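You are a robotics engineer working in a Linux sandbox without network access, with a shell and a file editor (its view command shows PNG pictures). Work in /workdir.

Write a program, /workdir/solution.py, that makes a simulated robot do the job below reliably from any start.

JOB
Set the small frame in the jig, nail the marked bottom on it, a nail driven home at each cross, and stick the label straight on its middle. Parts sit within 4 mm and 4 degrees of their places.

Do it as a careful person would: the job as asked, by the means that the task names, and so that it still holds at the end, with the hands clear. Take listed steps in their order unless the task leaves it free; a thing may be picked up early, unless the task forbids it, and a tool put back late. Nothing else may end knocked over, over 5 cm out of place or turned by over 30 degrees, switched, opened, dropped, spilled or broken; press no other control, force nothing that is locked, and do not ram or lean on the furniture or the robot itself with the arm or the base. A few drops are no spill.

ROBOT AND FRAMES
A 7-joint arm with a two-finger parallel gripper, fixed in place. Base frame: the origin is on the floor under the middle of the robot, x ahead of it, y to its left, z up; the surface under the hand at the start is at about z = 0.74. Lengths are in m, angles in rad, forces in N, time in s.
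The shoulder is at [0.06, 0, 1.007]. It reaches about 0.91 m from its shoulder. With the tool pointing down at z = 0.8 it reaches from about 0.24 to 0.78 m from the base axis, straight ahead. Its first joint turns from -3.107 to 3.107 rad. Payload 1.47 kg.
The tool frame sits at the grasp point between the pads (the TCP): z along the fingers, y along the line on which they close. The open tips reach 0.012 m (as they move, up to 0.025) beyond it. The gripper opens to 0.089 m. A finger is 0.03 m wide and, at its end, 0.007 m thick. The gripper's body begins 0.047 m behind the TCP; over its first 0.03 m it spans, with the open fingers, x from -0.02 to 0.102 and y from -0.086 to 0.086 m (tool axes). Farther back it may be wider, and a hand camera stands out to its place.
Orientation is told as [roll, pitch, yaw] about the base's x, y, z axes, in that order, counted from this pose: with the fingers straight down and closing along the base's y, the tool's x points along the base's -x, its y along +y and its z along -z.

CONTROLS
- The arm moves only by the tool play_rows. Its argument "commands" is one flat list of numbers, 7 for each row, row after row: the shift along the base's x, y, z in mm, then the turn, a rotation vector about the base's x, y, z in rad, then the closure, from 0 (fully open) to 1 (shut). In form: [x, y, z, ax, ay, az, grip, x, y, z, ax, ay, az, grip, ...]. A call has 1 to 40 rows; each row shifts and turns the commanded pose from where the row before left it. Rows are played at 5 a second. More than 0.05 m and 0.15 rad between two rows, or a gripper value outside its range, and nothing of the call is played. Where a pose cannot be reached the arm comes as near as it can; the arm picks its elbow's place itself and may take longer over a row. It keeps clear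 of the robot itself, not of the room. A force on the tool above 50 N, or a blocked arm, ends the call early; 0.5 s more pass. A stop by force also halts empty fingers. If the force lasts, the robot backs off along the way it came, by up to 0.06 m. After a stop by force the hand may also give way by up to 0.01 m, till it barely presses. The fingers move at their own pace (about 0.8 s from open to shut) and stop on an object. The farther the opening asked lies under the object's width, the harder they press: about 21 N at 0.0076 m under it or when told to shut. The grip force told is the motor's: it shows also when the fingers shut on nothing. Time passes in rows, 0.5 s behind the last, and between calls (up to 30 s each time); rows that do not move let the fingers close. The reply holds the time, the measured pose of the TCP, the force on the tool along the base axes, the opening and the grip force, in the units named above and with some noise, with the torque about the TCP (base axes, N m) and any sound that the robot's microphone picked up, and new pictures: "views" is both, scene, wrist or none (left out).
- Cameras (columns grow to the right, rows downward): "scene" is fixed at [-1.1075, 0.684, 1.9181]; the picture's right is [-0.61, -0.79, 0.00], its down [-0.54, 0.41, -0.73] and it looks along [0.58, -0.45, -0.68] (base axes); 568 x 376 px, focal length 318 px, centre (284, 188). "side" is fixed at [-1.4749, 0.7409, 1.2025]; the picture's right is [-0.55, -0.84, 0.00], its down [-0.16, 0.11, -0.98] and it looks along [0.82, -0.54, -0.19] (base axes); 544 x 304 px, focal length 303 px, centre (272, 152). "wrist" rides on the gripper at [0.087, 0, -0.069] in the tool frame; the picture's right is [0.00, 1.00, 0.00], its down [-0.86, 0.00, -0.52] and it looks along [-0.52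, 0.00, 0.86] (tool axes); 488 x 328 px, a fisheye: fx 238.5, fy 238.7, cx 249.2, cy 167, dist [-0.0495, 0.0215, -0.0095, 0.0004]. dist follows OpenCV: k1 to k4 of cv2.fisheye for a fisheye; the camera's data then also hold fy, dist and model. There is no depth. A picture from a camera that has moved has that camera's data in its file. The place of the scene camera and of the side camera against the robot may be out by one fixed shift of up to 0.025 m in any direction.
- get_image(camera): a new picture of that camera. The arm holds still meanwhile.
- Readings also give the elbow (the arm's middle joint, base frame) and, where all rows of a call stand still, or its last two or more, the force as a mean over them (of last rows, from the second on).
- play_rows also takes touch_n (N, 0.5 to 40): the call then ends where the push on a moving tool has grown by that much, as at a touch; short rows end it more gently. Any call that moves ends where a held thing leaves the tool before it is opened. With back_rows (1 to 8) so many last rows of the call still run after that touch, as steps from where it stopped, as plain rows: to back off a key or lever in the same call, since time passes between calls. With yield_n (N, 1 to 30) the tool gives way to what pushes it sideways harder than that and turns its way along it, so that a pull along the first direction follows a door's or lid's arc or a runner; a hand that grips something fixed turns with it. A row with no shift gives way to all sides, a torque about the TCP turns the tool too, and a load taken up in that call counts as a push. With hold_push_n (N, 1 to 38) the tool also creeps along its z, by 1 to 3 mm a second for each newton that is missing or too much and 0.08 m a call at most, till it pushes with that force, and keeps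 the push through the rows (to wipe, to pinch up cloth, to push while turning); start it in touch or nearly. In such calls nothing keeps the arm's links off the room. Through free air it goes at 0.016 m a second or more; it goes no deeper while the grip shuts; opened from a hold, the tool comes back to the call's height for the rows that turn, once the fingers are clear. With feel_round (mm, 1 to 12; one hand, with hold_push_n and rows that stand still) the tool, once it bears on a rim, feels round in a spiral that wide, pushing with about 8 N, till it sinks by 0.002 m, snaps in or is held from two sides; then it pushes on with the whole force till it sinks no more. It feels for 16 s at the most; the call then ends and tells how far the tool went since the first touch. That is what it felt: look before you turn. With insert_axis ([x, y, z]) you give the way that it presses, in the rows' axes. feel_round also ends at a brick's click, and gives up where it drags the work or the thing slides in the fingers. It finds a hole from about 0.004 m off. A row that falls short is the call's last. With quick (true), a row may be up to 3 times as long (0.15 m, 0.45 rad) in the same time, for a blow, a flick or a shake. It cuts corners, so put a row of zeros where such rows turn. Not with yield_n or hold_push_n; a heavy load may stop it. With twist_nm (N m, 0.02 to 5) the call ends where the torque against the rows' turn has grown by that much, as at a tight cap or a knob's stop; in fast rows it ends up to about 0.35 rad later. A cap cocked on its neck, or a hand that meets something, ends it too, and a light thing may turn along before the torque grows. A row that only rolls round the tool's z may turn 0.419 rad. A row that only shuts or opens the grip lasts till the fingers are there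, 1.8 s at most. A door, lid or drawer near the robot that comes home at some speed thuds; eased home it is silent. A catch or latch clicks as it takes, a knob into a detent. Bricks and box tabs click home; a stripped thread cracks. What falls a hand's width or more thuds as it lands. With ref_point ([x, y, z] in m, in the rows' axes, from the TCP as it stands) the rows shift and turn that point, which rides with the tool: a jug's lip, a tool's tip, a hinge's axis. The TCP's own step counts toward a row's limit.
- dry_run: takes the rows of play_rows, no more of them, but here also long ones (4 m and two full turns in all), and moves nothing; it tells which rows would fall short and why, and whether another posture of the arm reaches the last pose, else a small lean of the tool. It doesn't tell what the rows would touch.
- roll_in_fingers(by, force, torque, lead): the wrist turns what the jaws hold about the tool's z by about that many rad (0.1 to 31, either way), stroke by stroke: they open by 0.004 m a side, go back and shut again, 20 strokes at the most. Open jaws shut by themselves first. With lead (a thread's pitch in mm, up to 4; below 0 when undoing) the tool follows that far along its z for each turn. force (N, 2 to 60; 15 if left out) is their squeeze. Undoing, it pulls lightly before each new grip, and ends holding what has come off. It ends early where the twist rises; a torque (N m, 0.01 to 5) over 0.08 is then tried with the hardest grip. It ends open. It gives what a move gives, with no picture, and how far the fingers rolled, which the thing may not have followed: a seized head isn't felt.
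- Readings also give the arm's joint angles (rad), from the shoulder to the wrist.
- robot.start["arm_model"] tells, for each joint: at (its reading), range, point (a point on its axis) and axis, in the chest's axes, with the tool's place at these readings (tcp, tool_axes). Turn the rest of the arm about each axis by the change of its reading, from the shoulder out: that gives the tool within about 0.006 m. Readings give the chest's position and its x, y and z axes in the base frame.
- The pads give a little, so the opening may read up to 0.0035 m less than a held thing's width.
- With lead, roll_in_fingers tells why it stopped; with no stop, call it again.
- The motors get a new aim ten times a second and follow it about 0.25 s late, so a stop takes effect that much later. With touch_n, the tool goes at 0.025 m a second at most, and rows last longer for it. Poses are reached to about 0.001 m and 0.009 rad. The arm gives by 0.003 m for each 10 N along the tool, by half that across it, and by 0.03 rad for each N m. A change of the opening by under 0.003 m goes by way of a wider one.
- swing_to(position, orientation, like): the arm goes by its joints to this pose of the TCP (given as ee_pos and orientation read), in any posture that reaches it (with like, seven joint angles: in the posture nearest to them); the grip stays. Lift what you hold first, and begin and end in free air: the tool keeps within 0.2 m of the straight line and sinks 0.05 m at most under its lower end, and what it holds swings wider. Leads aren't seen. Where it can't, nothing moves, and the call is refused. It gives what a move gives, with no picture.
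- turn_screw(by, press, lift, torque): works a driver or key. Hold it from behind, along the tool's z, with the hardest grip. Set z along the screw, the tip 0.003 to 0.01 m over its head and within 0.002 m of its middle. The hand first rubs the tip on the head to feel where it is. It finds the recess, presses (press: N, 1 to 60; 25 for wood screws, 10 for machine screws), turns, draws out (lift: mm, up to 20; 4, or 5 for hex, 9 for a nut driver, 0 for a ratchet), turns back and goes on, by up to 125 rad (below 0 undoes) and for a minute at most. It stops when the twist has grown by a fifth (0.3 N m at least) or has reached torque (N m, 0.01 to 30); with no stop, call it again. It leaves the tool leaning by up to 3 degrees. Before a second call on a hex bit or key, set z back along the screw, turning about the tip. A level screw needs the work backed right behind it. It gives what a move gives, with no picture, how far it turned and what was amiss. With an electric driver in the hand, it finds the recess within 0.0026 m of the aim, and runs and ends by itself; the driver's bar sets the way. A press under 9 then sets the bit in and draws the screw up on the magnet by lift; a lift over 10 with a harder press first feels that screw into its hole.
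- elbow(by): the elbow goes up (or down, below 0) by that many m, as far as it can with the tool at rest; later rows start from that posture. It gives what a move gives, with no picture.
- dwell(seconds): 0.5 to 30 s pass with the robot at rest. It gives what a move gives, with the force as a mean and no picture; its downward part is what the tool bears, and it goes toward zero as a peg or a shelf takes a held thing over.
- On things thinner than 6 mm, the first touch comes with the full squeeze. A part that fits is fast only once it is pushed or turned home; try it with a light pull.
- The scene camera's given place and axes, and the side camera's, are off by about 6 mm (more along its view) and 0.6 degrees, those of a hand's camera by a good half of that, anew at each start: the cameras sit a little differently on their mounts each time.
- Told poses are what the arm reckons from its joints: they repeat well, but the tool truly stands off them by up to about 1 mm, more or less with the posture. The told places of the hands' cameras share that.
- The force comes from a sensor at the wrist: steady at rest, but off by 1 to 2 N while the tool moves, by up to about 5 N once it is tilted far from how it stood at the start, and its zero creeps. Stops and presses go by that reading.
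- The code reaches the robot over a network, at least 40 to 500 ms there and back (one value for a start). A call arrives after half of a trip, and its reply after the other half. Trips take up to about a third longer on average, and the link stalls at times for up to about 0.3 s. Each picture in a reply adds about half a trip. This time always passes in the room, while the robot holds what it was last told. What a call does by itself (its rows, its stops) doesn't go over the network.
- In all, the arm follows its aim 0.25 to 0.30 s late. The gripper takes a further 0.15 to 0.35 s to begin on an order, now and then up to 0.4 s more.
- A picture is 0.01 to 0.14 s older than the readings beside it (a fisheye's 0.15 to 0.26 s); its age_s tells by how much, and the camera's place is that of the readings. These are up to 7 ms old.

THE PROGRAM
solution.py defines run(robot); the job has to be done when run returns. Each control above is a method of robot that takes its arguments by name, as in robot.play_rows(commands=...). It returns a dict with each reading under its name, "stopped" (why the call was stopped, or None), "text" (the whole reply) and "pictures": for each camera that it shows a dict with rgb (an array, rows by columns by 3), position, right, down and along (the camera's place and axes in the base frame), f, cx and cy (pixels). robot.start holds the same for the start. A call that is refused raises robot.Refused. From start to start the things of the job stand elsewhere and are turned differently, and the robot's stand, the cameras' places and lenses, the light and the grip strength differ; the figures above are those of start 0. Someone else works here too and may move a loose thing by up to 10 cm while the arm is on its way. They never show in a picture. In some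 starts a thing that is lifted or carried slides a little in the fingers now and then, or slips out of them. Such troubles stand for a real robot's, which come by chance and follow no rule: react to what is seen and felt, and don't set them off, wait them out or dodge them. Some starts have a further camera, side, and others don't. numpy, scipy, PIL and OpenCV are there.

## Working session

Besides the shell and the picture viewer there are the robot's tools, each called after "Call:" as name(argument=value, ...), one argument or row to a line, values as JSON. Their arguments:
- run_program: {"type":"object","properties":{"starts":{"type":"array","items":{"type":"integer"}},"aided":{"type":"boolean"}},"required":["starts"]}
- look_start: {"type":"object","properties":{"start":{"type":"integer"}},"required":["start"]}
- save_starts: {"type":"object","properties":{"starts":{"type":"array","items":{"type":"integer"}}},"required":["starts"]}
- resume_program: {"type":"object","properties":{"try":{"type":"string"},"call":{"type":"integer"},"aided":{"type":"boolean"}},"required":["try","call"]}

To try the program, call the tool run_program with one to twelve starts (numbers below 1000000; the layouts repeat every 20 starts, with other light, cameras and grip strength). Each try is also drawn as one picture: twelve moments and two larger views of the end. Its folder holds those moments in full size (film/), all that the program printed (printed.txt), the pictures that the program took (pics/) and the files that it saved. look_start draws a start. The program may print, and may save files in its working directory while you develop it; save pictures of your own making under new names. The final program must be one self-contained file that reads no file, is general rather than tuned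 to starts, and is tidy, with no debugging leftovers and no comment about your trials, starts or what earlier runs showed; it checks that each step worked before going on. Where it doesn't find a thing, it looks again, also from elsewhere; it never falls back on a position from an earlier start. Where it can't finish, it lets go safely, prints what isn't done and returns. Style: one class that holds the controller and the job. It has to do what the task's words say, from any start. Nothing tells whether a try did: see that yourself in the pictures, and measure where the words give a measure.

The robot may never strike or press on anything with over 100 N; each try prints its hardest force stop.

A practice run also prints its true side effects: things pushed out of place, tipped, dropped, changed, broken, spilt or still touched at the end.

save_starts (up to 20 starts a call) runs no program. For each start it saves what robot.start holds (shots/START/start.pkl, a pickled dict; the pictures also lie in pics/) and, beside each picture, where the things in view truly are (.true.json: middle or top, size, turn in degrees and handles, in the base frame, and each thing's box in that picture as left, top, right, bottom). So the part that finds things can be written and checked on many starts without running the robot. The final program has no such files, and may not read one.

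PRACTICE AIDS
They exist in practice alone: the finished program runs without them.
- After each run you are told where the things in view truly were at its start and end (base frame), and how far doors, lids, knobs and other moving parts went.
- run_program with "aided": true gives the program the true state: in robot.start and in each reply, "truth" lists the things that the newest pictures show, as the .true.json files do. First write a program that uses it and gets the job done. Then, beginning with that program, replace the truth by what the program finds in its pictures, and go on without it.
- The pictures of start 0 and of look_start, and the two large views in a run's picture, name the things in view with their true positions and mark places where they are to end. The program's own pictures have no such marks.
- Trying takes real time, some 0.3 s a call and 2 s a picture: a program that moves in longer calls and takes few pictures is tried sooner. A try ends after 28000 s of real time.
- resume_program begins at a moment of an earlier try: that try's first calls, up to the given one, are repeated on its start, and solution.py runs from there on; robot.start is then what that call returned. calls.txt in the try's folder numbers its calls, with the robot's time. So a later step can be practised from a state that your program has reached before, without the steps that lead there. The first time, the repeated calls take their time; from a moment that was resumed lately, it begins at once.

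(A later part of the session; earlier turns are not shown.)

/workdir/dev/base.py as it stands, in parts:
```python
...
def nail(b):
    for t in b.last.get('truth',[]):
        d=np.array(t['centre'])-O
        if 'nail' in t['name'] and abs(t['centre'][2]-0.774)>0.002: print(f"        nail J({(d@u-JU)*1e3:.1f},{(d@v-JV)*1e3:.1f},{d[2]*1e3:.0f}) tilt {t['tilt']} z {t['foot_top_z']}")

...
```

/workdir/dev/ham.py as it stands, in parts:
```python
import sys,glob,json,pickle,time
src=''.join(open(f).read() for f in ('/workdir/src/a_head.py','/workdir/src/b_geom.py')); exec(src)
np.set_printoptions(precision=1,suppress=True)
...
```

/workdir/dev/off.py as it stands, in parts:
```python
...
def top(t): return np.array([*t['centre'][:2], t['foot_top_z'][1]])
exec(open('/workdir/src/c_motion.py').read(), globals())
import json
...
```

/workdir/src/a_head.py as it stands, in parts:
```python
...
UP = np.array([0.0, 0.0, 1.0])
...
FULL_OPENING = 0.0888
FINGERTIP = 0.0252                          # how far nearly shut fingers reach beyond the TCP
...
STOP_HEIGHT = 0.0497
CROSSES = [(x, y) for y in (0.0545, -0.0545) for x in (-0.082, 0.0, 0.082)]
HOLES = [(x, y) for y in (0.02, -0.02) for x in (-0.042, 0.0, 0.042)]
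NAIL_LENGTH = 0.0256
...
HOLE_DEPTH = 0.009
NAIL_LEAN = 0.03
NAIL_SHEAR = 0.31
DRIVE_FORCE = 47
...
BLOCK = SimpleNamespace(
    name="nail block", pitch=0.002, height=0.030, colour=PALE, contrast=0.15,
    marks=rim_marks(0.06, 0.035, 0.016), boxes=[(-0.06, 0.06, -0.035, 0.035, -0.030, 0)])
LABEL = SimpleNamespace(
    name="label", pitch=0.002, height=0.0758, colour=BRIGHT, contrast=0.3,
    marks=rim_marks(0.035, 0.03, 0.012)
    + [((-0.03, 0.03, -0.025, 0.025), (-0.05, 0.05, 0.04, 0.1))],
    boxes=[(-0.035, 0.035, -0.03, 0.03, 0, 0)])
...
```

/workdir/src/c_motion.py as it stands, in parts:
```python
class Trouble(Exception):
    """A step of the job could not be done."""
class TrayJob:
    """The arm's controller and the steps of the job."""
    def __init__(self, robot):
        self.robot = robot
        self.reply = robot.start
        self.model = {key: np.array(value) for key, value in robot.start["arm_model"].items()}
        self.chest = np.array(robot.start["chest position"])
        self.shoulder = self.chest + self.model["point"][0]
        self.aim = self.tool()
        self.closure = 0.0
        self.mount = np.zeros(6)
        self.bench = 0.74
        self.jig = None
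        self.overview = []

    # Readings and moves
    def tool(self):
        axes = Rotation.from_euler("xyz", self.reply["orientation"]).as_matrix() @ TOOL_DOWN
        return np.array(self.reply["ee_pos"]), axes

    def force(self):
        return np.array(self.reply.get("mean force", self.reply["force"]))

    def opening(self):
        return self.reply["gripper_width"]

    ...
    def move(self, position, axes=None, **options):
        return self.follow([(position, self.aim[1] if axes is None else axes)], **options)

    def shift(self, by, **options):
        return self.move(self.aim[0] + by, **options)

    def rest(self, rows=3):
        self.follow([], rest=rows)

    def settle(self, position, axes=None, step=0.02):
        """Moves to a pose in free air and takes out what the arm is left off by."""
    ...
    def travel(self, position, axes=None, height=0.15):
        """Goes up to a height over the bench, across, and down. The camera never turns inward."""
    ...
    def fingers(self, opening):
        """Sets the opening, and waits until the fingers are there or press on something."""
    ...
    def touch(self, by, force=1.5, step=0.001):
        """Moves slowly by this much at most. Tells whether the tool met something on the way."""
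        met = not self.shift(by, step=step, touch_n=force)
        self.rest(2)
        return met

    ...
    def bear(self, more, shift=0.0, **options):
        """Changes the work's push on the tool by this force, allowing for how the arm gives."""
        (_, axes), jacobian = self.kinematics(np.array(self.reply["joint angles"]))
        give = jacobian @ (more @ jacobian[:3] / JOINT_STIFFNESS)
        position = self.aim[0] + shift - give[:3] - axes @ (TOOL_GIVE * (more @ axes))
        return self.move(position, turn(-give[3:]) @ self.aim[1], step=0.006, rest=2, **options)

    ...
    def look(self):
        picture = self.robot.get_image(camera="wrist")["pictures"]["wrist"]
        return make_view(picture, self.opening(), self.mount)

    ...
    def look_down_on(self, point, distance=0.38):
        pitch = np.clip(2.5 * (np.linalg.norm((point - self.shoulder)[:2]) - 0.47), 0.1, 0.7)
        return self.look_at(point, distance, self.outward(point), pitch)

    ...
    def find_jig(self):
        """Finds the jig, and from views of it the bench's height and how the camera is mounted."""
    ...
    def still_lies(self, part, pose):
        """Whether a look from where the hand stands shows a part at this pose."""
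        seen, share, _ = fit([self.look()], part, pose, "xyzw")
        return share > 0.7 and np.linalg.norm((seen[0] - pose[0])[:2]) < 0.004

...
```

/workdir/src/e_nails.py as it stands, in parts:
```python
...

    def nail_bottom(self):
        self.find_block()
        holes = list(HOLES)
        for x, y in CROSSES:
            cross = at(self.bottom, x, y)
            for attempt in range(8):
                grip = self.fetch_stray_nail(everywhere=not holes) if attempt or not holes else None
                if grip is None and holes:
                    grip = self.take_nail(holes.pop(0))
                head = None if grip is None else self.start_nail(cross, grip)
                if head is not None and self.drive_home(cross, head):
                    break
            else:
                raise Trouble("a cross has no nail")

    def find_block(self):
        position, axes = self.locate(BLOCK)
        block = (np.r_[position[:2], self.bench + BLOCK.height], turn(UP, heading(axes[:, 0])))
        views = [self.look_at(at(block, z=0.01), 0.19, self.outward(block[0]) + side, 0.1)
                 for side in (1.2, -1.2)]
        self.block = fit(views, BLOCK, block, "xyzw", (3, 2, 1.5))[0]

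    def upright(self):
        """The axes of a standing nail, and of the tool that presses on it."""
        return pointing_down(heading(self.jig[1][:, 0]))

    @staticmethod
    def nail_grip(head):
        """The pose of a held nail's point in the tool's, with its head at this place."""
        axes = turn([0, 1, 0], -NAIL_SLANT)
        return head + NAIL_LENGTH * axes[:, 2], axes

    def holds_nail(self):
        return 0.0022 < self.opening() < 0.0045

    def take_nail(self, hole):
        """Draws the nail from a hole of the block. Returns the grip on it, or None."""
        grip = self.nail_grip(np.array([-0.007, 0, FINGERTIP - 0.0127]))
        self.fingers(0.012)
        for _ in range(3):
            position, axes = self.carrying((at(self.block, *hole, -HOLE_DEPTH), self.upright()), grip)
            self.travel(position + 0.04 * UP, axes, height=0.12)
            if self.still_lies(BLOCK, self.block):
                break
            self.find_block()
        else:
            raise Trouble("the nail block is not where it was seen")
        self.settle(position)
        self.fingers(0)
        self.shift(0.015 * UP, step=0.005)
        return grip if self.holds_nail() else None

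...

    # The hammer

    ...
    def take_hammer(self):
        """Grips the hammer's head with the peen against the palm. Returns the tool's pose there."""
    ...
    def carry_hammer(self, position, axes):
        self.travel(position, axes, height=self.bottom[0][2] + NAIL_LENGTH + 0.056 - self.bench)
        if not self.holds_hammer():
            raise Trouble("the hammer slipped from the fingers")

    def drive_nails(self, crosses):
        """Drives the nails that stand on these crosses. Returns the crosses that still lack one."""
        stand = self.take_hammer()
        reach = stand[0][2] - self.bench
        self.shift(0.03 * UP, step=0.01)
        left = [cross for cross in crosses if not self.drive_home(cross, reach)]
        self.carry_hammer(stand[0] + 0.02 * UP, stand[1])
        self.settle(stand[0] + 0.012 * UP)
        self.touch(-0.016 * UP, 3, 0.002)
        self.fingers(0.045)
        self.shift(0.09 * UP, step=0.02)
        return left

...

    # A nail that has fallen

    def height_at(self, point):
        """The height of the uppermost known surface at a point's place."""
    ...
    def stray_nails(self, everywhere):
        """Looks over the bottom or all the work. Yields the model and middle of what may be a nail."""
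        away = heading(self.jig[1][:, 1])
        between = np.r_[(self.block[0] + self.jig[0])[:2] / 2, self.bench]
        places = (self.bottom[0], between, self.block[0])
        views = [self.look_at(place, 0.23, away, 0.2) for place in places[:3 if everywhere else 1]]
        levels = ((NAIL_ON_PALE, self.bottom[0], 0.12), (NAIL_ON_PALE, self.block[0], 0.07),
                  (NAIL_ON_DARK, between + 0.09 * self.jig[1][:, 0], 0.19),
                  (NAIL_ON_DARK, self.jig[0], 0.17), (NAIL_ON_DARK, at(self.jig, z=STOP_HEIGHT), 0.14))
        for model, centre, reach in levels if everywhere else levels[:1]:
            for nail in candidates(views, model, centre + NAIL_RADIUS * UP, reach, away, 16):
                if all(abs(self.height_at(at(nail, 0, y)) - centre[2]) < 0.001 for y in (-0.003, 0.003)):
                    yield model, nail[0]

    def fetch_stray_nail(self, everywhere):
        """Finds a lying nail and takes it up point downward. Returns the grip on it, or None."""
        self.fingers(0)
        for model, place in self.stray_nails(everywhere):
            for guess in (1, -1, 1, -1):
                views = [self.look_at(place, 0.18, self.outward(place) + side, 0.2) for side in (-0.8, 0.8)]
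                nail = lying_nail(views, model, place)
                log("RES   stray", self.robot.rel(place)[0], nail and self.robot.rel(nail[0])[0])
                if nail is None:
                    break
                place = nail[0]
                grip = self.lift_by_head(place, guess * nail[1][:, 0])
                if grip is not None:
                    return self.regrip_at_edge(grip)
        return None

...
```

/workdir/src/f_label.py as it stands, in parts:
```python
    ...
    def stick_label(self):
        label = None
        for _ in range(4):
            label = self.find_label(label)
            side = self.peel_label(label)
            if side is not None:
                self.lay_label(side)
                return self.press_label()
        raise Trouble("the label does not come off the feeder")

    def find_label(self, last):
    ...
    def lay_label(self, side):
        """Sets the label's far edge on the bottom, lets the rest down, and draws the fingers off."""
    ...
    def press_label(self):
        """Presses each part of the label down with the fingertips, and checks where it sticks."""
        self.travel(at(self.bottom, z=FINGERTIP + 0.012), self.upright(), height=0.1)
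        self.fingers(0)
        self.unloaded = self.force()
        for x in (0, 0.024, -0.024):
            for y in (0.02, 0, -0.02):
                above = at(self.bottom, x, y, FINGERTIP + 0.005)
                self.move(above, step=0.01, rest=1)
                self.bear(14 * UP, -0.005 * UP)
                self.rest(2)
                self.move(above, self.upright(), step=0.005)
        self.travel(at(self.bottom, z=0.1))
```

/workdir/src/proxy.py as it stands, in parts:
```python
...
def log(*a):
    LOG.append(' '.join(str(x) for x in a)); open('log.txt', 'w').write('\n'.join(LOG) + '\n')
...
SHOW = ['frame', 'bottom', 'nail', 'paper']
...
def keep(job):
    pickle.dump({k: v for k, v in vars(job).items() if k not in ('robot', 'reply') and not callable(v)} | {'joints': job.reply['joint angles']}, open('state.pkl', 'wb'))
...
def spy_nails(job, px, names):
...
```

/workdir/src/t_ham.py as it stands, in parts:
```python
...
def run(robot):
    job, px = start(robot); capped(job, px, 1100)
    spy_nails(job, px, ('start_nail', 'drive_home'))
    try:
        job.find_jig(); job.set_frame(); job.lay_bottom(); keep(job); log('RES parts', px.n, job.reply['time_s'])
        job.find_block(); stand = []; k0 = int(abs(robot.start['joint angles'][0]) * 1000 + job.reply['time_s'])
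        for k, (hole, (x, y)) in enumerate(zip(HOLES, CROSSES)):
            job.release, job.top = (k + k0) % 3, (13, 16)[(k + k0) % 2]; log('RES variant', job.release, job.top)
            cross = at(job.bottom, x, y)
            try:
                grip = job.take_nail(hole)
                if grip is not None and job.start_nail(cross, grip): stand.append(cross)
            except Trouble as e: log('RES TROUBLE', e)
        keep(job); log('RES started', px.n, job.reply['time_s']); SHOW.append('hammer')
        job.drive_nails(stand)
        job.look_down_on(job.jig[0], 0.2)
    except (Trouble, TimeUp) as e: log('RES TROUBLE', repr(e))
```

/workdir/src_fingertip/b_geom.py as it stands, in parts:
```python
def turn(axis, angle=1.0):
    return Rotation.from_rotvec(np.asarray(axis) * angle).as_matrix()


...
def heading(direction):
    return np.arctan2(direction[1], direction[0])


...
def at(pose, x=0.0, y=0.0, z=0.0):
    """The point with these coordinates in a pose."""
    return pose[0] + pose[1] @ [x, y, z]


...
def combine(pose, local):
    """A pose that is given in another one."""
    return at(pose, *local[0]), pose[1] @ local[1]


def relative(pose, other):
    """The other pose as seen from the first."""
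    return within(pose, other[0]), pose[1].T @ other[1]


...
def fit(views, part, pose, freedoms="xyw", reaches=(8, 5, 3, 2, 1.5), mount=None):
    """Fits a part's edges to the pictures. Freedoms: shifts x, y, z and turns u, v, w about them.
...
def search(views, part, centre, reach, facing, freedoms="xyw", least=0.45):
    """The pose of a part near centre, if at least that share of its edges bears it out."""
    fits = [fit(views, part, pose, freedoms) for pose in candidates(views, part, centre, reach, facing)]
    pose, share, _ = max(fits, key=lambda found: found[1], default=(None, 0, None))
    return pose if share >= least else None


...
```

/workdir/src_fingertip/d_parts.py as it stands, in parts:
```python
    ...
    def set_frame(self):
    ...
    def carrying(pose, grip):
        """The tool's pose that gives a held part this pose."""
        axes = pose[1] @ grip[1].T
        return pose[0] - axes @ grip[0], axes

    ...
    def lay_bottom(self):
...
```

```bash
cd /workdir; python3 - <<'E'
p='/workdir/src/e_nails.py'; s=open(p).read()
i=s.index('    def nail_bottom'); j=s.index('    def find_block')
s=s[:i]+'''    def nail_bottom(self):
        """Stands a nail on each cross and then drives them all, until none is missing."""
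        self.find_block()
        holes = list(HOLES)
        for _ in range(4):
            for cross in CROSSES:
                if cross not in self.nails:
                    self.stand_nail(cross, holes)
            if self.nails and "standing" in self.nails.values():
                self.drive_nails()
            if [self.nails.get(cross) for cross in CROSSES] == ["home"] * len(CROSSES):
                return
        raise Trouble("not every cross has a nail driven home")

    def stand_nail(self, cross, holes):
        """Stands a nail on a cross: one from the block, or one that has fallen."""
        for attempt in range(5):
            grip = self.fetch_stray_nail(everywhere=not holes) if attempt or not holes else None
            if grip is None and not holes:
                return
            grip = grip or self.take_nail(holes)
            if grip is not None and self.start_nail(at(self.bottom, *cross), grip):
                self.nails[cross] = "standing"
                return

'''+s[j:]
i=s.index('    def take_nail'); j=s.index('    # The hammer')
s=s[:i]+'''    def take_nail(self, holes):
        """Draws a nail from the block, and strikes off emptied holes. Returns the grip, or None."""
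        grip = self.nail_grip(np.array([-0.007, 0, FINGERTIP - 0.0127]))
        for _ in range(6):
            self.fingers(0.012)
            position, axes = self.carrying((at(self.block, *holes[0], -HOLE_DEPTH), self.upright()), grip)
            self.travel(position + 0.04 * UP, axes, height=0.125)
            if not self.still_lies(BLOCK, self.block):
                self.find_block()
                continue
            self.settle(position)
            self.fingers(0)
            gripped = self.holds_nail()
            self.shift(0.015 * UP, step=0.005, rest=2)
            if self.holds_nail() or not gripped:
                holes.pop(0)
                break
        return grip if self.holds_nail() else None

    def start_nail(self, cross, grip):
        """Presses the held nail into the wood and lets go. Tells whether it was held to the end.

        A push to the side lays the shank against a pad, so that the nail slides less easily.
        """
        reach = np.linalg.norm((cross - self.shoulder)[:2])
        swivel = turn(UP, np.clip(8 * (reach - 0.65), 0, 0.45))
        along, away, _ = (swivel @ self.jig[1]).T
        axes = turn(along, -NAIL_LEAN) @ swivel @ self.upright()
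        pose = self.carrying((cross + 0.012 * UP, axes), grip)
        self.travel(*pose, height=0.12)
        self.settle(*pose)
        self.unloaded = self.force()
        if not (self.holds_nail() and self.touch(-0.02 * UP)):
            return False
        friction = NAIL_FRICTION * self.reply["finger_force"]
        for _ in range(70):
            position, axes = combine(self.tool(), grip)
            astray = position + axes[:, 2] * (cross - position)[2] / axes[2, 2] - cross
            clear = at(self.tool(), -0.015, 0, FINGERTIP)[2] - cross[2]
            down = self.push()[2]
            if down > START_FORCE or clear < 0.0025 or not self.holds_nail():
                break
            aside = np.clip(down + 1 - friction, min(NAIL_SHEAR * down, 4), 7)
            aside *= down > 4 and astray @ away < 0.0045
            self.bear((2.5 if down < 6.5 else 1.1) * UP - 0.8 * (aside + self.push() @ away) * away,
                      -0.5 * (astray @ along) * along, **({'views': 'wrist'} if down > 8 and DEBUG else {}))
        self.rest(6)
        log('   release')
        for down in self.push()[2] * np.array([1, 0.6, 0.2]):
            self.bear(0.8 * (down * UP - self.push()), **({'views': 'wrist'} if DEBUG else {}))
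        held = self.holds_nail()
        self.fingers(0.012)
        self.shift(0.04 * UP, step=0.01)
        return held

'''+s[j:]
i=s.index('    def drive_nails'); j=s.index('    # A nail that has fallen')
s=s[:i]+'''    def drive_nails(self):
        """Presses all standing nails home with the hammer's face, and puts the hammer back."""
        stand = self.take_hammer()
        self.shift(0.03 * UP, step=0.01)
        reach = stand[0][2] - self.bench
        wood = self.press_on(self.bottom[0], reach, 20)[-1]
        for cross in [cross for cross, state in self.nails.items() if state == "standing"]:
            heights = self.press_on(at(self.bottom, *cross), reach, DRIVE_FORCE) - wood
            log('RES   heights', np.round(heights[[0, -1]] * 1e3, 1), len(heights))
            if heights[0] > 0.004:
                self.nails[cross] = "home" if heights[-1] < 0.0015 else "standing"
            else:
                del self.nails[cross]
        self.carry_hammer(stand[0] + 0.02 * UP, stand[1])
        self.settle(stand[0] + 0.012 * UP)
        self.touch(-0.016 * UP, 3, 0.002)
        self.fingers(0.045)
        self.shift(0.09 * UP, step=0.02)

    def press_on(self, point, reach, force):
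        """Presses on what stands on a point until the hammer sinks no more.

        Returns the tool's heights at which more than half of the force was borne.
        """
        start = point + (reach + NAIL_LENGTH + 0.003) * UP
        self.carry_hammer(start, self.upright())
        self.unloaded = self.force()
        self.touch(-0.012 * UP, step=0.0006) or self.touch(-0.022 * UP)
        borne, pressed = [], []
        for step in range(90):
            push = self.push()
            free = self.bear(np.r_[-0.4 * push[:2] * (step > 3), min(force - push[2], 7)])
            height = self.tool()[0][2]
            if self.push()[2] > force / 2:
                borne.append(height)
            if self.push()[2] > force - 3 or not free:
                pressed.append(height)
            if len(pressed) > 3 and pressed[-4] - height < 0.00015:
                break
        self.move(np.r_[self.tool()[0][:2], start[2]], self.upright(), step=0.01)
        if not borne:
            raise Trouble("the hammer finds nothing to bear on")
        return np.array(borne)

'''+s[j:]
s=s.replace('''                if all(abs(self.height_at(at(nail, 0, y)) - centre[2]) < 0.001 for y in (-0.003, 0.003)):
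                    yield model, nail[0]
''','''                if (all(abs(self.height_at(at(nail, 0, y)) - centre[2]) < 0.001 for y in (-0.003, 0.003))
                        and all(np.linalg.norm(at(self.bottom, *cross) - nail[0]) > 0.028
                                for cross, state in self.nails.items() if state == "standing")):
                    yield model, nail[0]
''')
open(p,'w').write(s)

p='/workdir/src/a_head.py'; s=open(p).read()
s=s.replace("CROSSES = [(x, y) for y in (0.0545, -0.0545) for x in (-0.082, 0.0, 0.082)]","CROSSES = [(x, y) for x in (-0.082, 0.0, 0.082) for y in (0.0545, -0.0545)]")
s=s.replace("NAIL_LEAN = 0.03\n","NAIL_LEAN = -0.01\nNAIL_FRICTION = 0.49\nSTART_FORCE = 16.5\n")
open(p,'w').write(s)

p='/workdir/src/c_motion.py'; s=open(p).read()
s=s.replace('''        self.jig = None
        self.overview = []
''','''        self.jig = self.bottom = self.block = None
        self.overview = []
        self.nails = {}
        self.unloaded = np.zeros(3)
''')
s=s.replace('''fit([self.look()], part, pose, "xyzw")
        return share > 0.7 and''','''fit([self.look()], part, pose)
        return share > 0.55 and''')
open(p,'w').write(s)

p='/workdir/src/f_label.py'; s=open(p).read()
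s=s.replace('''                self.lay_label(side)
                return self.press_label()
''','''                self.lay_label(side)
                self.press_label()
                return self.check_label()
''').replace('''"""Presses each part of the label down with the fingertips, and checks where it sticks."""''','''"""Presses each part of the label down with the fingertips."""''')
s=s.replace('''        self.travel(at(self.bottom, z=0.1))
''','''
    def check_label(self):
        across = self.bottom[1][:, 0]
        views = [self.look_down_on(self.bottom[0] + side * across, 0.22) for side in (0.04, -0.04)]
        label, share, _ = fit(views, LABEL, self.bottom)
        offset, axes = relative(self.bottom, label)
        log('RES   label', offset * 1e3, np.degrees(heading(axes[:, 0])), share)
        if share < 0.6 or np.linalg.norm(offset) > 0.004 or abs(heading(axes[:, 0])) > np.radians(4):
            raise Trouble("the label does not sit straight on the middle")
''')
open(p,'w').write(s)
E
cat > src/z_run.py <<'E'

    # The job

    def let_go(self):
        """Sets down what the fingers hold, and takes the hand up."""
        self.aim = self.tool()
        if self.opening() > 0.002 and self.reply["finger_force"] > 10:
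            self.touch(-0.2 * UP, 3, 0.004)
        self.fingers(min(self.opening() + 0.02, FULL_OPENING))
        self.shift(0.1 * UP, step=0.02)

    def run(self):
        steps = [("find the jig", self.find_jig), ("set the frame in the jig", self.set_frame),
                 ("lay the bottom on it", self.lay_bottom), ("nail the bottom on", self.nail_bottom),
                 ("stick the label on", self.stick_label)]
        for done, (_, step) in enumerate(steps):
            try:
                step()
            except (Trouble, self.robot.Refused) as reason:
                self.let_go()
                print(f"Stopped: {reason}. Not done: {', '.join(name for name, _ in steps[done:])}.")
                return
        print("The tray is nailed and labelled.")


def run(robot):
    TrayJob(robot).run()
E
cat >> src/proxy.py <<'E'
DEBUG = False
class TimeUp(Exception): pass
def capped(job, px, limit):
    f = job.follow
    def g(*a, **k):
        if job.reply['time_s'] > limit: raise TimeUp()
        return f(*a, **k)
    job.follow = g
def spy_label(job, px):
    for name in ('peel_label', 'lay_label', 'press_label'):
        def wrap(f, name):
            def g(*a):
                r = f(*a); lab(job, px, f'{name} {r}'); return r
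            return g
        setattr(job, name, wrap(getattr(job, name), name))
E
cat > src/t_all.py <<'E'
DEBUG = True
def run(robot):
    job, px = start(robot); capped(job, px, 1350); SHOW.append('hammer')
    spy_nails(job, px, ('start_nail', 'lift_by_head', 'regrip_at_edge')); spy_label(job, px)
    try:
        job.find_jig(); job.set_frame(); job.lay_bottom(); keep(job); log('RES parts', px.n, job.reply['time_s'])
        for step in (job.nail_bottom, job.stick_label):
            try: step(); log('RES DONE', step.__name__, px.n, job.reply['time_s'])
            except Trouble as e: log('RES TROUBLE', e); job.fingers(0.012); job.shift(0.05 * UP)
        job.look_down_on(job.jig[0], 0.2)
    except (Trouble, TimeUp) as e: log('RES TROUBLE', repr(e))
E
sed -i 's/if .drive_home. in who:/if "press_on" in who:/' src/proxy.py; bash build.sh t_all.py
```

```text
undefined: ['lab']
```

Call:
run_program(
  starts=[0,5,11,12,260,13,14,15,16,18,19,10],
  aided=true,
)

```text
start 0: the program crashed; ended at 1174 s after 731 calls; force stops 1, the hardest at 50 N; side effects: none; picture: runs/092_start0/film.png
truly, at the start (base frame, m): small frame middle [0.034, 0.636, 0.763], turned -62.0 degrees; marked bottom middle [0.154, 0.748, 0.788], turned -45.0 degrees; paper label middle [0.655, 0.373, 0.816], turned -27.0 degrees; peen hammer middle [0.436, 0.17, 0.788], turned -45.0 degrees; label feeder middle [0.679, 0.42, 0.777], turned -27.0 degrees
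truly, at the end (base frame, m): small frame middle [0.323, 0.493, 0.775], turned -45.0 degrees; marked bottom middle [0.322, 0.49, 0.801], turned -44.0 degrees; paper label middle [0.655, 0.373, 0.807], turned -27.0 degrees; peen hammer middle [0.74, 0.339, 0.772], turned 4.0 degrees; label feeder middle [0.679, 0.42, 0.777], turned -27.0 degrees
Traceback (most recent call last):
  File "solution.py", line 1236, in run
    try: step(); log('RES DONE', step.__name__, px.n, job.reply['time_s'])
         ~~~~^^
  File "solution.py", line 1030, in stick_label
    side = self.peel_label(label)
  File "solution.py", line 1226, in g
    r = f(*a); lab(job, px, f'{name} {r}'); return r
               ^^^
NameError: name 'lab' is not defined

start 5: the program crashed; ended at 1182 s after 696 calls; force stops 0; side effects: none; picture: runs/092_start5/film.png
truly, at the start (base frame, m): small frame middle [0.042, 0.583, 0.763], turned 126.0 degrees; marked bottom middle [0.19, 0.713, 0.788], turned -45.0 degrees; paper label middle [0.673, 0.287, 0.816], turned -31.0 degrees; peen hammer middle [0.471, 0.134, 0.788], turned -45.0 degrees
truly, at the end (base frame, m): small frame middle [0.359, 0.457, 0.775], turned 135.0 degrees; marked bottom middle [0.359, 0.458, 0.801], turned -45.0 degrees; paper label middle [0.673, 0.287, 0.816], turned -31.0 degrees; label feeder middle [0.7, 0.332, 0.777], turned -31.0 degrees; peen hammer middle [0.472, 0.133, 0.788], turned -45.0 degrees; leaflet middle [0.568, 0.667, 0.873], turned -46.0 degrees
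Traceback (most recent call last):
  File "solution.py", line 1236, in run
    try: step(); log('RES DONE', step.__name__, px.n, job.reply['time_s'])
         ~~~~^^
  File "solution.py", line 1030, in stick_label
    side = self.peel_label(label)
  File "solution.py", line 1226, in g
    r = f(*a); lab(job, px, f'{name} {r}'); return r
               ^^^
NameError: name 'lab' is not defined

start 11: the program crashed; ended at 1335 s after 845 calls; force stops 0; side effects: nj label is still touched; picture: runs/092_start11/film.png
truly, at the start (base frame, m): small frame middle [0.352, 0.428, 0.763], turned 68.0 degrees; marked bottom middle [0.538, 0.42, 0.788], turned -90.0 degrees; paper label middle [0.599, -0.175, 0.816], turned -117.0 degrees; peen hammer middle [0.328, -0.188, 0.788], turned -90.0 degrees; label feeder middle [0.646, -0.199, 0.777], turned -117.0 degrees
truly, at the end (base frame, m): small frame middle [0.477, 0.12, 0.775], turned 90.0 degrees; marked bottom middle [0.477, 0.119, 0.801], turned -90.0 degrees; paper label middle [0.571, -0.161, 0.86], turned -117.0 degrees; label feeder middle [0.645, -0.199, 0.777], turned -117.0 degrees; peen hammer middle [0.328, -0.188, 0.788], turned -90.0 degrees; leaflet middle [0.741, 0.219, 0.873], turned -85.0 degrees
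Traceback (most recent call last):
  File "solution.py", line 1236, in run
    try: step(); log('RES DONE', step.__name__, px.n, job.reply['time_s'])
         ~~~~^^
  File "solution.py", line 1030, in stick_label
    side = self.peel_label(label)
  File "solution.py", line 1226, in g
    r = f(*a); lab(job, px, f'{name} {r}'); return r
               ^^^
NameError: name 'lab' is not defined

start 12: the program crashed; ended at 1309 s after 867 calls; force stops 0; side effects: nj label is still touched; picture: runs/092_start12/film.png
truly, at the start (base frame, m): small frame middle [0.187, 0.601, 0.763], turned 165.0 degrees; marked bottom middle [0.296, 0.748, 0.788], turned -45.0 degrees; paper label middle [0.751, 0.422, 0.816], turned -72.0 degrees
truly, at the end (base frame, m): small frame middle [0.465, 0.493, 0.775], turned 135.0 degrees; marked bottom middle [0.465, 0.494, 0.801], turned -45.0 degrees; wire nail middle [0.563, 0.473, 0.792], turned -26.0 degrees; paper label middle [0.723, 0.413, 0.859], turned -72.0 degrees; label feeder middle [0.801, 0.438, 0.777], turned -72.0 degrees; peen hammer middle [0.578, 0.169, 0.788], turned -45.0 degrees; leaflet middle [0.567, 0.747, 0.873], turned -50.0 degrees
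Traceback (most recent call last):
  File "solution.py", line 1236, in run
    try: step(); log('RES DONE', step.__name__, px.n, job.reply['time_s'])
         ~~~~^^
  File "solution.py", line 1030, in stick_label
    side = self.peel_label(label)
  File "solution.py", line 1226, in g
    r = f(*a); lab(job, px, f'{name} {r}'); return r
               ^^^
NameError: name 'lab' is not defined

start 260: the program crashed; ended at 1093 s after 795 calls; force stops 0; side effects: nj label is still touched; picture: runs/092_start260/film.png
truly, at the start (base frame, m): small frame middle [0.034, 0.636, 0.763], turned -62.0 degrees; marked bottom middle [0.154, 0.748, 0.788], turned -45.0 degrees; paper label middle [0.655, 0.373, 0.816], turned -27.0 degrees; peen hammer middle [0.436, 0.17, 0.788], turned -45.0 degrees
truly, at the end (base frame, m): small frame middle [0.323, 0.493, 0.775], turned -45.0 degrees; marked bottom middle [0.323, 0.492, 0.801], turned -45.0 degrees; paper label middle [0.644, 0.349, 0.858], turned -27.0 degrees; label feeder middle [0.68, 0.42, 0.777], turned -27.0 degrees; peen hammer middle [0.435, 0.17, 0.788], turned -45.0 degrees
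Traceback (most recent call last):
  File "solution.py", line 1236, in run
    try: step(); log('RES DONE', step.__name__, px.n, job.reply['time_s'])
         ~~~~^^
  File "solution.py", line 1030, in stick_label
    side = self.peel_label(label)
  File "solution.py", line 1226, in g
    r = f(*a); lab(job, px, f'{name} {r}'); return r
               ^^^
NameError: name 'lab' is not defined

start 13: the program crashed; ended at 1298 s after 836 calls; force stops 0; side effects: nj label is still touched; picture: runs/092_start13/film.png
truly, at the start (base frame, m): small frame middle [0.034, 0.695, 0.763], turned 149.0 degrees; marked bottom middle [0.225, 0.748, 0.788], turned -45.0 degrees; paper label middle [0.673, 0.339, 0.816], turned -54.0 degrees
truly, at the end (base frame, m): small frame middle [0.394, 0.493, 0.775], turned 135.0 degrees; marked bottom middle [0.394, 0.492, 0.801], turned -45.0 degrees; paper label middle [0.65, 0.322, 0.86], turned -54.0 degrees; label feeder middle [0.715, 0.37, 0.777], turned -54.0 degrees; peen hammer middle [0.507, 0.168, 0.788], turned -45.0 degrees; leaflet middle [0.562, 0.718, 0.873], turned -54.0 degrees
Traceback (most recent call last):
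  File "solution.py", line 1236, in run
    try: step(); log('RES DONE', step.__name__, px.n, job.reply['time_s'])
         ~~~~^^
  File "solution.py", line 1030, in stick_label
    side = self.peel_label(label)
  File "solution.py", line 1226, in g
    r = f(*a); lab(job, px, f'{name} {r}'); return r
               ^^^
NameError: name 'lab' is not defined

start 14: the program crashed; ended at 1165 s after 695 calls; force stops 0; side effects: nj label is still touched; picture: runs/092_start14/film.png
truly, at the start (base frame, m): small frame middle [0.127, 0.574, 0.763], turned -37.0 degrees; marked bottom middle [0.296, 0.677, 0.788], turned -45.0 degrees; paper label middle [0.791, 0.317, 0.816], turned -55.0 degrees; peen hammer middle [0.577, 0.099, 0.788], turned -45.0 degrees
truly, at the end (base frame, m): small frame middle [0.464, 0.423, 0.775], turned -45.0 degrees; marked bottom middle [0.465, 0.422, 0.801], turned -45.0 degrees; paper label middle [0.764, 0.299, 0.856], turned -55.0 degrees; label feeder middle [0.834, 0.348, 0.777], turned -55.0 degrees; peen hammer middle [0.578, 0.099, 0.788], turned -45.0 degrees; leaflet middle [0.594, 0.634, 0.873], turned -45.0 degrees
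Traceback (most recent call last):
  File "solution.py", line 1236, in run
    try: step(); log('RES DONE', step.__name__, px.n, job.reply['time_s'])
         ~~~~^^
  File "solution.py", line 1030, in stick_label
    side = self.peel_label(label)
  File "solution.py", line 1226, in g
    r = f(*a); lab(job, px, f'{name} {r}'); return r
               ^^^
NameError: name 'lab' is not defined

start 15: the program crashed; ended at 1104 s after 712 calls; force stops 0; side effects: nj label is still touched; picture: runs/092_start15/film.png
truly, at the start (base frame, m): small frame middle [0.437, 0.548, 0.763], turned -110.0 degrees; marked bottom middle [0.638, 0.47, 0.788], turned -90.0 degrees; paper label middle [0.646, -0.115, 0.816], turned -103.0 degrees; peen hammer middle [0.428, -0.138, 0.788], turned -90.0 degrees; label feeder middle [0.698, -0.127, 0.777], turned -103.0 degrees
truly, at the end (base frame, m): small frame middle [0.577, 0.171, 0.775], turned -90.0 degrees; marked bottom middle [0.577, 0.169, 0.801], turned -90.0 degrees; paper label middle [0.616, -0.107, 0.859], turned -103.0 degrees; label feeder middle [0.697, -0.126, 0.777], turned -103.0 degrees; peen hammer middle [0.427, -0.138, 0.788], turned -90.0 degrees
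Traceback (most recent call last):
  File "solution.py", line 1236, in run
    try: step(); log('RES DONE', step.__name__, px.n, job.reply['time_s'])
         ~~~~^^
  File "solution.py", line 1030, in stick_label
    side = self.peel_label(label)
  File "solution.py", line 1226, in g
    r = f(*a); lab(job, px, f'{name} {r}'); return r
               ^^^
NameError: name 'lab' is not defined

start 16: the program ran to its end; ended at 1354 s after 749 calls; force stops 0; side effects: none; picture: runs/092_start16/film.png
truly, at the start (base frame, m): small frame middle [0.151, 0.592, 0.763], turned -32.0 degrees; marked bottom middle [0.26, 0.713, 0.788], turned -45.0 degrees; paper label middle [0.732, 0.296, 0.816], turned -54.0 degrees; peen hammer middle [0.542, 0.134, 0.788], turned -45.0 degrees
truly, at the end (base frame, m): small frame middle [0.429, 0.458, 0.775], turned -45.0 degrees; marked bottom middle [0.43, 0.456, 0.801], turned -45.0 degrees; paper label middle [0.732, 0.296, 0.816], turned -54.0 degrees; peen hammer middle [0.542, 0.134, 0.788], turned -45.0 degrees; label feeder middle [0.776, 0.327, 0.777], turned -54.0 degrees

start 18: the program crashed; ended at 1224 s after 728 calls; force stops 0; side effects: nj label is still touched; picture: runs/092_start18/film.png
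truly, at the start (base frame, m): small frame middle [0.068, 0.608, 0.763], turned -53.0 degrees; marked bottom middle [0.225, 0.677, 0.788], turned -45.0 degrees; paper label middle [0.688, 0.277, 0.816], turned -30.0 degrees; peen hammer middle [0.506, 0.099, 0.788], turned -45.0 degrees
truly, at the end (base frame, m): small frame middle [0.395, 0.422, 0.775], turned -45.0 degrees; marked bottom middle [0.395, 0.422, 0.801], turned -45.0 degrees; paper label middle [0.672, 0.25, 0.858], turned -31.0 degrees; label feeder middle [0.714, 0.322, 0.777], turned -31.0 degrees; peen hammer middle [0.507, 0.098, 0.788], turned -45.0 degrees; leaflet middle [0.559, 0.664, 0.873], turned -31.0 degrees
Traceback (most recent call last):
  File "solution.py", line 1236, in run
    try: step(); log('RES DONE', step.__name__, px.n, job.reply['time_s'])
         ~~~~^^
  File "solution.py", line 1030, in stick_label
    side = self.peel_label(label)
  File "solution.py", line 1226, in g
    r = f(*a); lab(job, px, f'{name} {r}'); return r
               ^^^
NameError: name 'lab' is not defined

start 19: the program ran to its end; ended at 119 s after 66 calls; force stops 0; side effects: none; picture: runs/092_start19/film.png
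truly, at the start (base frame, m): small frame middle [0.026, 0.537, 0.763], turned -51.0 degrees; marked bottom middle [0.154, 0.677, 0.788], turned -45.0 degrees; paper label middle [0.607, 0.336, 0.816], turned -66.0 degrees; leaflet middle [0.431, 0.692, 0.873], turned -46.0 degrees; peen hammer middle [0.436, 0.099, 0.788], turned -45.0 degrees
truly, at the end (base frame, m): small frame middle [0.074, 0.468, 0.769], turned -51.0 degrees; marked bottom middle [0.154, 0.677, 0.788], turned -45.0 degrees; paper label middle [0.607, 0.336, 0.816], turned -66.0 degrees; leaflet middle [0.431, 0.692, 0.873], turned -46.0 degrees; peen hammer middle [0.436, 0.099, 0.788], turned -45.0 degrees

start 10: the program ran to its end; ended at 1353 s after 748 calls; force stops 0; side effects: none; picture: runs/092_start10/film.png
truly, at the start (base frame, m): small frame middle [0.067, 0.519, 0.763], turned -46.0 degrees; marked bottom middle [0.19, 0.642, 0.788], turned -45.0 degrees; paper label middle [0.668, 0.294, 0.816], turned -50.0 degrees; leaflet middle [0.563, 0.608, 0.873], turned -46.0 degrees; peen hammer middle [0.471, 0.063, 0.788], turned -45.0 degrees
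truly, at the end (base frame, m): small frame middle [0.359, 0.387, 0.775], turned -45.0 degrees; marked bottom middle [0.36, 0.386, 0.801], turned -45.0 degrees; paper label middle [0.668, 0.294, 0.816], turned -50.0 degrees; peen hammer middle [0.472, 0.063, 0.788], turned -45.0 degrees; label feeder middle [0.708, 0.329, 0.777], turned -50.0 degrees; leaflet middle [0.563, 0.608, 0.873], turned -46.0 degrees
```

```bash
cd /workdir; for d in runs/092*; do echo "== $d $(grep 'RES   heights\|TROUBLE\|RES DONE\|RES parts\|RES start_nail.*False\|RES lift\|RES regrip' $d/log.txt | sed 's/RES *//; s/heights //; s/ calls.*->//' | cut -c1-50 | tr '\n' ';' | tr -s ' ')"; done
```

```text
== runs/092_start0 parts 111 210.8;[20. 0.8] 43;[19.9 0.5] 27;[20.1 0.8] 29;[20.1 0.8] 28;[20. 0.6] 27;[20.1 0.6] 30;TROUBLE the arm does not reach where it has to go;
== runs/092_start10 parts 110 205.8;start_nail 3 False w0.0 g22 None;start_nail 4 False w0.0 g23 None;lift_by_head 17 None w0.0 g22 None;lift_by_head 13 ok w3.6 g25 (133.6,-53.8,757.0) t8;regrip_at_edge 17 ok w3.2 g25 (109.6,-46.7,812.0) ;[19.7 0.7] 27;[19.5 0.6] 28;[19.7 0.7] 28;[19.3 0.8] 27;[19.5 0.8] 28;TROUBLE TimeUp();
== runs/092_start11 parts 112 199.1;[20.1 0.7] 30;[20.2 0.6] 30;[0.6 2. ] 7;[20.2 0.8] 30;[20.1 0.6] 30;[20.2 0.6] 31;lift_by_head 17 None w0.0 g22 (6.0,45.9,805.0) t88;lift_by_head 17 None w0.0 g23 (7.0,43.9,805.0) t88;lift_by_head 18 None w0.0 g23 (7.0,43.9,805.0) t88;lift_by_head 17 None w0.0 g23 (7.0,43.9,805.0) t88;lift_by_head 13 ok w3.2 g25 (7.0,43.9,809.0) t88 [;regrip_at_edge 3 None w0.0 g23 None;TROUBLE not every cross has a nail driven home;
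== runs/092_start12 parts 117 208.2;[20. 0.9] 47;[19.5 0.6] 28;[19.9 0.7] 48;[20.1 0.7] 28;[20.1 0.9] 51;[19.7 0.5] 28;DONE nail_bottom 830 1244.9;
== runs/092_start13 parts 115 209.0;[20.1 0.9] 43;[19.8 0.5] 27;[19.7 0.8] 43;[19.8 0.4] 27;[19.7 0.7] 39;[19.8 0.4] 28;DONE nail_bottom 794 1223.1;
== runs/092_start14 parts 113 219.4;[19.9 0.5] 28;[20. 0.3] 29;[20.1 0.7] 29;[19.4 0.6] 27;[19.4 0.6] 31;[20. 0.6] 27;DONE nail_bottom 660 1102.1;
== runs/092_start15 parts 141 249.8;[20.1 1. ] 32;[20.2 0.9] 28;[20.1 0.8] 28;[20.2 0.8] 28;[19.9 0.6] 29;[20.2 0.6] 29;DONE nail_bottom 664 1021.9;
== runs/092_start16 parts 162 326.4;[19.9 0.3] 26;[19.7 0.7] 26;[20.2 0.5] 31;[20. 0.6] 26;[19.7 0.7] 27;[19.5 0.5] 26;DONE nail_bottom 747 1349.4;TROUBLE TimeUp();
== runs/092_start18 parts 126 244.6;[19.7 0.9] 28;[20. 0.6] 28;[19.7 0.9] 27;[19.6 0.7] 27;[19.7 0.6] 28;[19.1 0.6] 28;DONE nail_bottom 688 1151.2;
== runs/092_start19 TROUBLE Trouble('the frame was not found');
== runs/092_start260 parts 133 221.2;[20.3 1.1] 44;[20.1 0.7] 31;[20.2 0.8] 35;[20. 0.9] 30;[20.4 0.8] 32;[20.2 0.7] 31;DONE nail_bottom 762 1042.6;
== runs/092_start5 parts 114 222.9;[19.3 0.5] 27;[19.6 0.7] 27;[20. 0.9] 28;[20. 0.7] 28;[19.8 0.5] 27;[19.5 0.5] 27;DONE nail_bottom 684 1162.5;
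```

```bash
cd /workdir; cat > dev/var.py <<'E'
import re,sys,glob
for d in sorted(glob.glob(f'/workdir/runs/{sys.argv[1]}*')):
    L=open(d+'/log.txt').read().split('\n'); res=[]; F=[]; g=0; nail=None; first=None
    for m in L:
        if m.startswith('RES start_nail'):
            if F:
                k=max(range(len(F)),key=lambda i:F[i][2]); res.append(f"{F[k][2]:.0f}/{F[k][1]:.0f} n{len(F)} {nail}")
            F=[]; nail=None
        elif 'start_nail' in m and ' T(' in m:
            T=[float(x) for x in re.search(r'T\(([^)]*)\)',m).group(1).split(',')]; F.append([float(x) for x in re.search(r'F\(([^)]*)\)',m).group(1).split(',')])
            g=max(g,int(re.search(r' g(\d+)',m).group(1)))
            ns=[([float(x) for x in a.split(',')],t,z) for a,t,z in re.findall(r' n\(([^)]*)\)t(\d+)z([\d.]+)',m)]
            if ns:
                n,t,z=min(ns,key=lambda q:abs(q[0][0]-T[0])+abs(q[0][1]-T[1])); nail=f"d{round(804-float(z)*1e3)}t{t}({n[0]-round(n[0]/82)*82:.0f},{n[1]-54.5*(1 if n[1]>0 else -1):.0f})"
    print(d[-4:],f'g{g}',' | '.join(res))
E
python3 dev/var.py 092 | cut -c1-260
```

```text
art0 g19 15/-7 n38 d4t2(1,2) | 14/-6 n33 d4t2(-0,1) | 14/-6 n36 d4t2(-1,0) | 14/-5 n41 d5t2(-0,2) | 15/-6 n41 d4t2(-0,2) | 14/-5 n42 d5t2(-0,1)
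rt10 g26 16/-5 n39 d4t1(0,3) | 15/-4 n44 d6t2(0,2) | 15/-4 n41 d6t1(-1,2) | -0/0 n2 None | 1/-1 n3 None | 14/-4 n42 d6t2(-0,2) | 14/-4 n44 d6t7(-1,3)
rt11 g26 14/-4 n39 d5t1(0,0) | 14/-5 n38 d5t2(1,1) | 12/-3 n23 d3t5(-2,-1) | 15/-5 n44 d5t2(1,0) | 14/-5 n44 d5t1(0,1) | 14/-4 n42 d5t2(1,2)
rt12 g26 17/-3 n38 d4t1(-0,3) | 16/-4 n43 d6t2(1,1) | 18/-4 n39 d4t2(1,2) | 17/-5 n42 d5t2(1,1) | 18/-3 n39 d4t1(1,2) | 16/-5 n42 d6t3(2,2)
rt13 g22 15/-4 n39 d5t1(-1,3) | 15/-5 n40 d5t2(-1,1) | 15/-4 n41 d4t1(-0,3) | 13/-4 n40 d5t2(0,2) | 14/-4 n40 d4t2(-0,1) | 16/-5 n41 d5t2(-1,2)
rt14 g26 17/-5 n34 d6t1(1,2) | 17/-5 n35 d5t2(2,2) | 17/-6 n34 d5t1(1,2) | 17/-3 n40 d6t2(2,0) | 17/-5 n37 d6t1(1,1) | 17/-6 n34 d5t2(1,1)
rt15 g26 17/-4 n30 d3t2(-1,2) | 17/-6 n35 d5t2(0,1) | 17/-5 n30 d4t1(-1,2) | 17/-4 n31 d4t2(-1,2) | 17/-3 n32 d4t2(-1,2) | 17/-5 n30 d4t2(0,1)
rt16 g21 13/-4 n39 d4t2(2,2) | 12/-4 n43 d4t2(2,2) | 12/-3 n39 d5t2(1,2) | 12/-2 n42 d4t4(2,2) | 14/-4 n39 d5t1(2,1) | 13/-3 n45 d5t3(0,1)
rt18 g26 16/-4 n42 None | 17/-4 n41 None | 16/-4 n43 None | 16/-3 n43 None | 17/-5 n41 None | 16/-4 n45 None
rt19 g0 
t260 g18 12/-4 n34 d3t2(0,1) | 12/-4 n40 d3t2(1,2) | 12/-4 n38 d3t2(-0,2) | 12/-4 n39 d3t1(0,1) | 12/-4 n37 d3t2(-0,2) | 12/-4 n41 d3t2(-0,2)
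art5 g22 15/-4 n40 d6t2(-0,2) | 15/-4 n43 d6t2(0,2) | 17/-6 n40 d4t5(-1,1) | 15/-4 n46 d5t2(-0,1) | 14/-5 n41 d6t1(0,0) | 13/-3 n42 d6t2(0,0)
```

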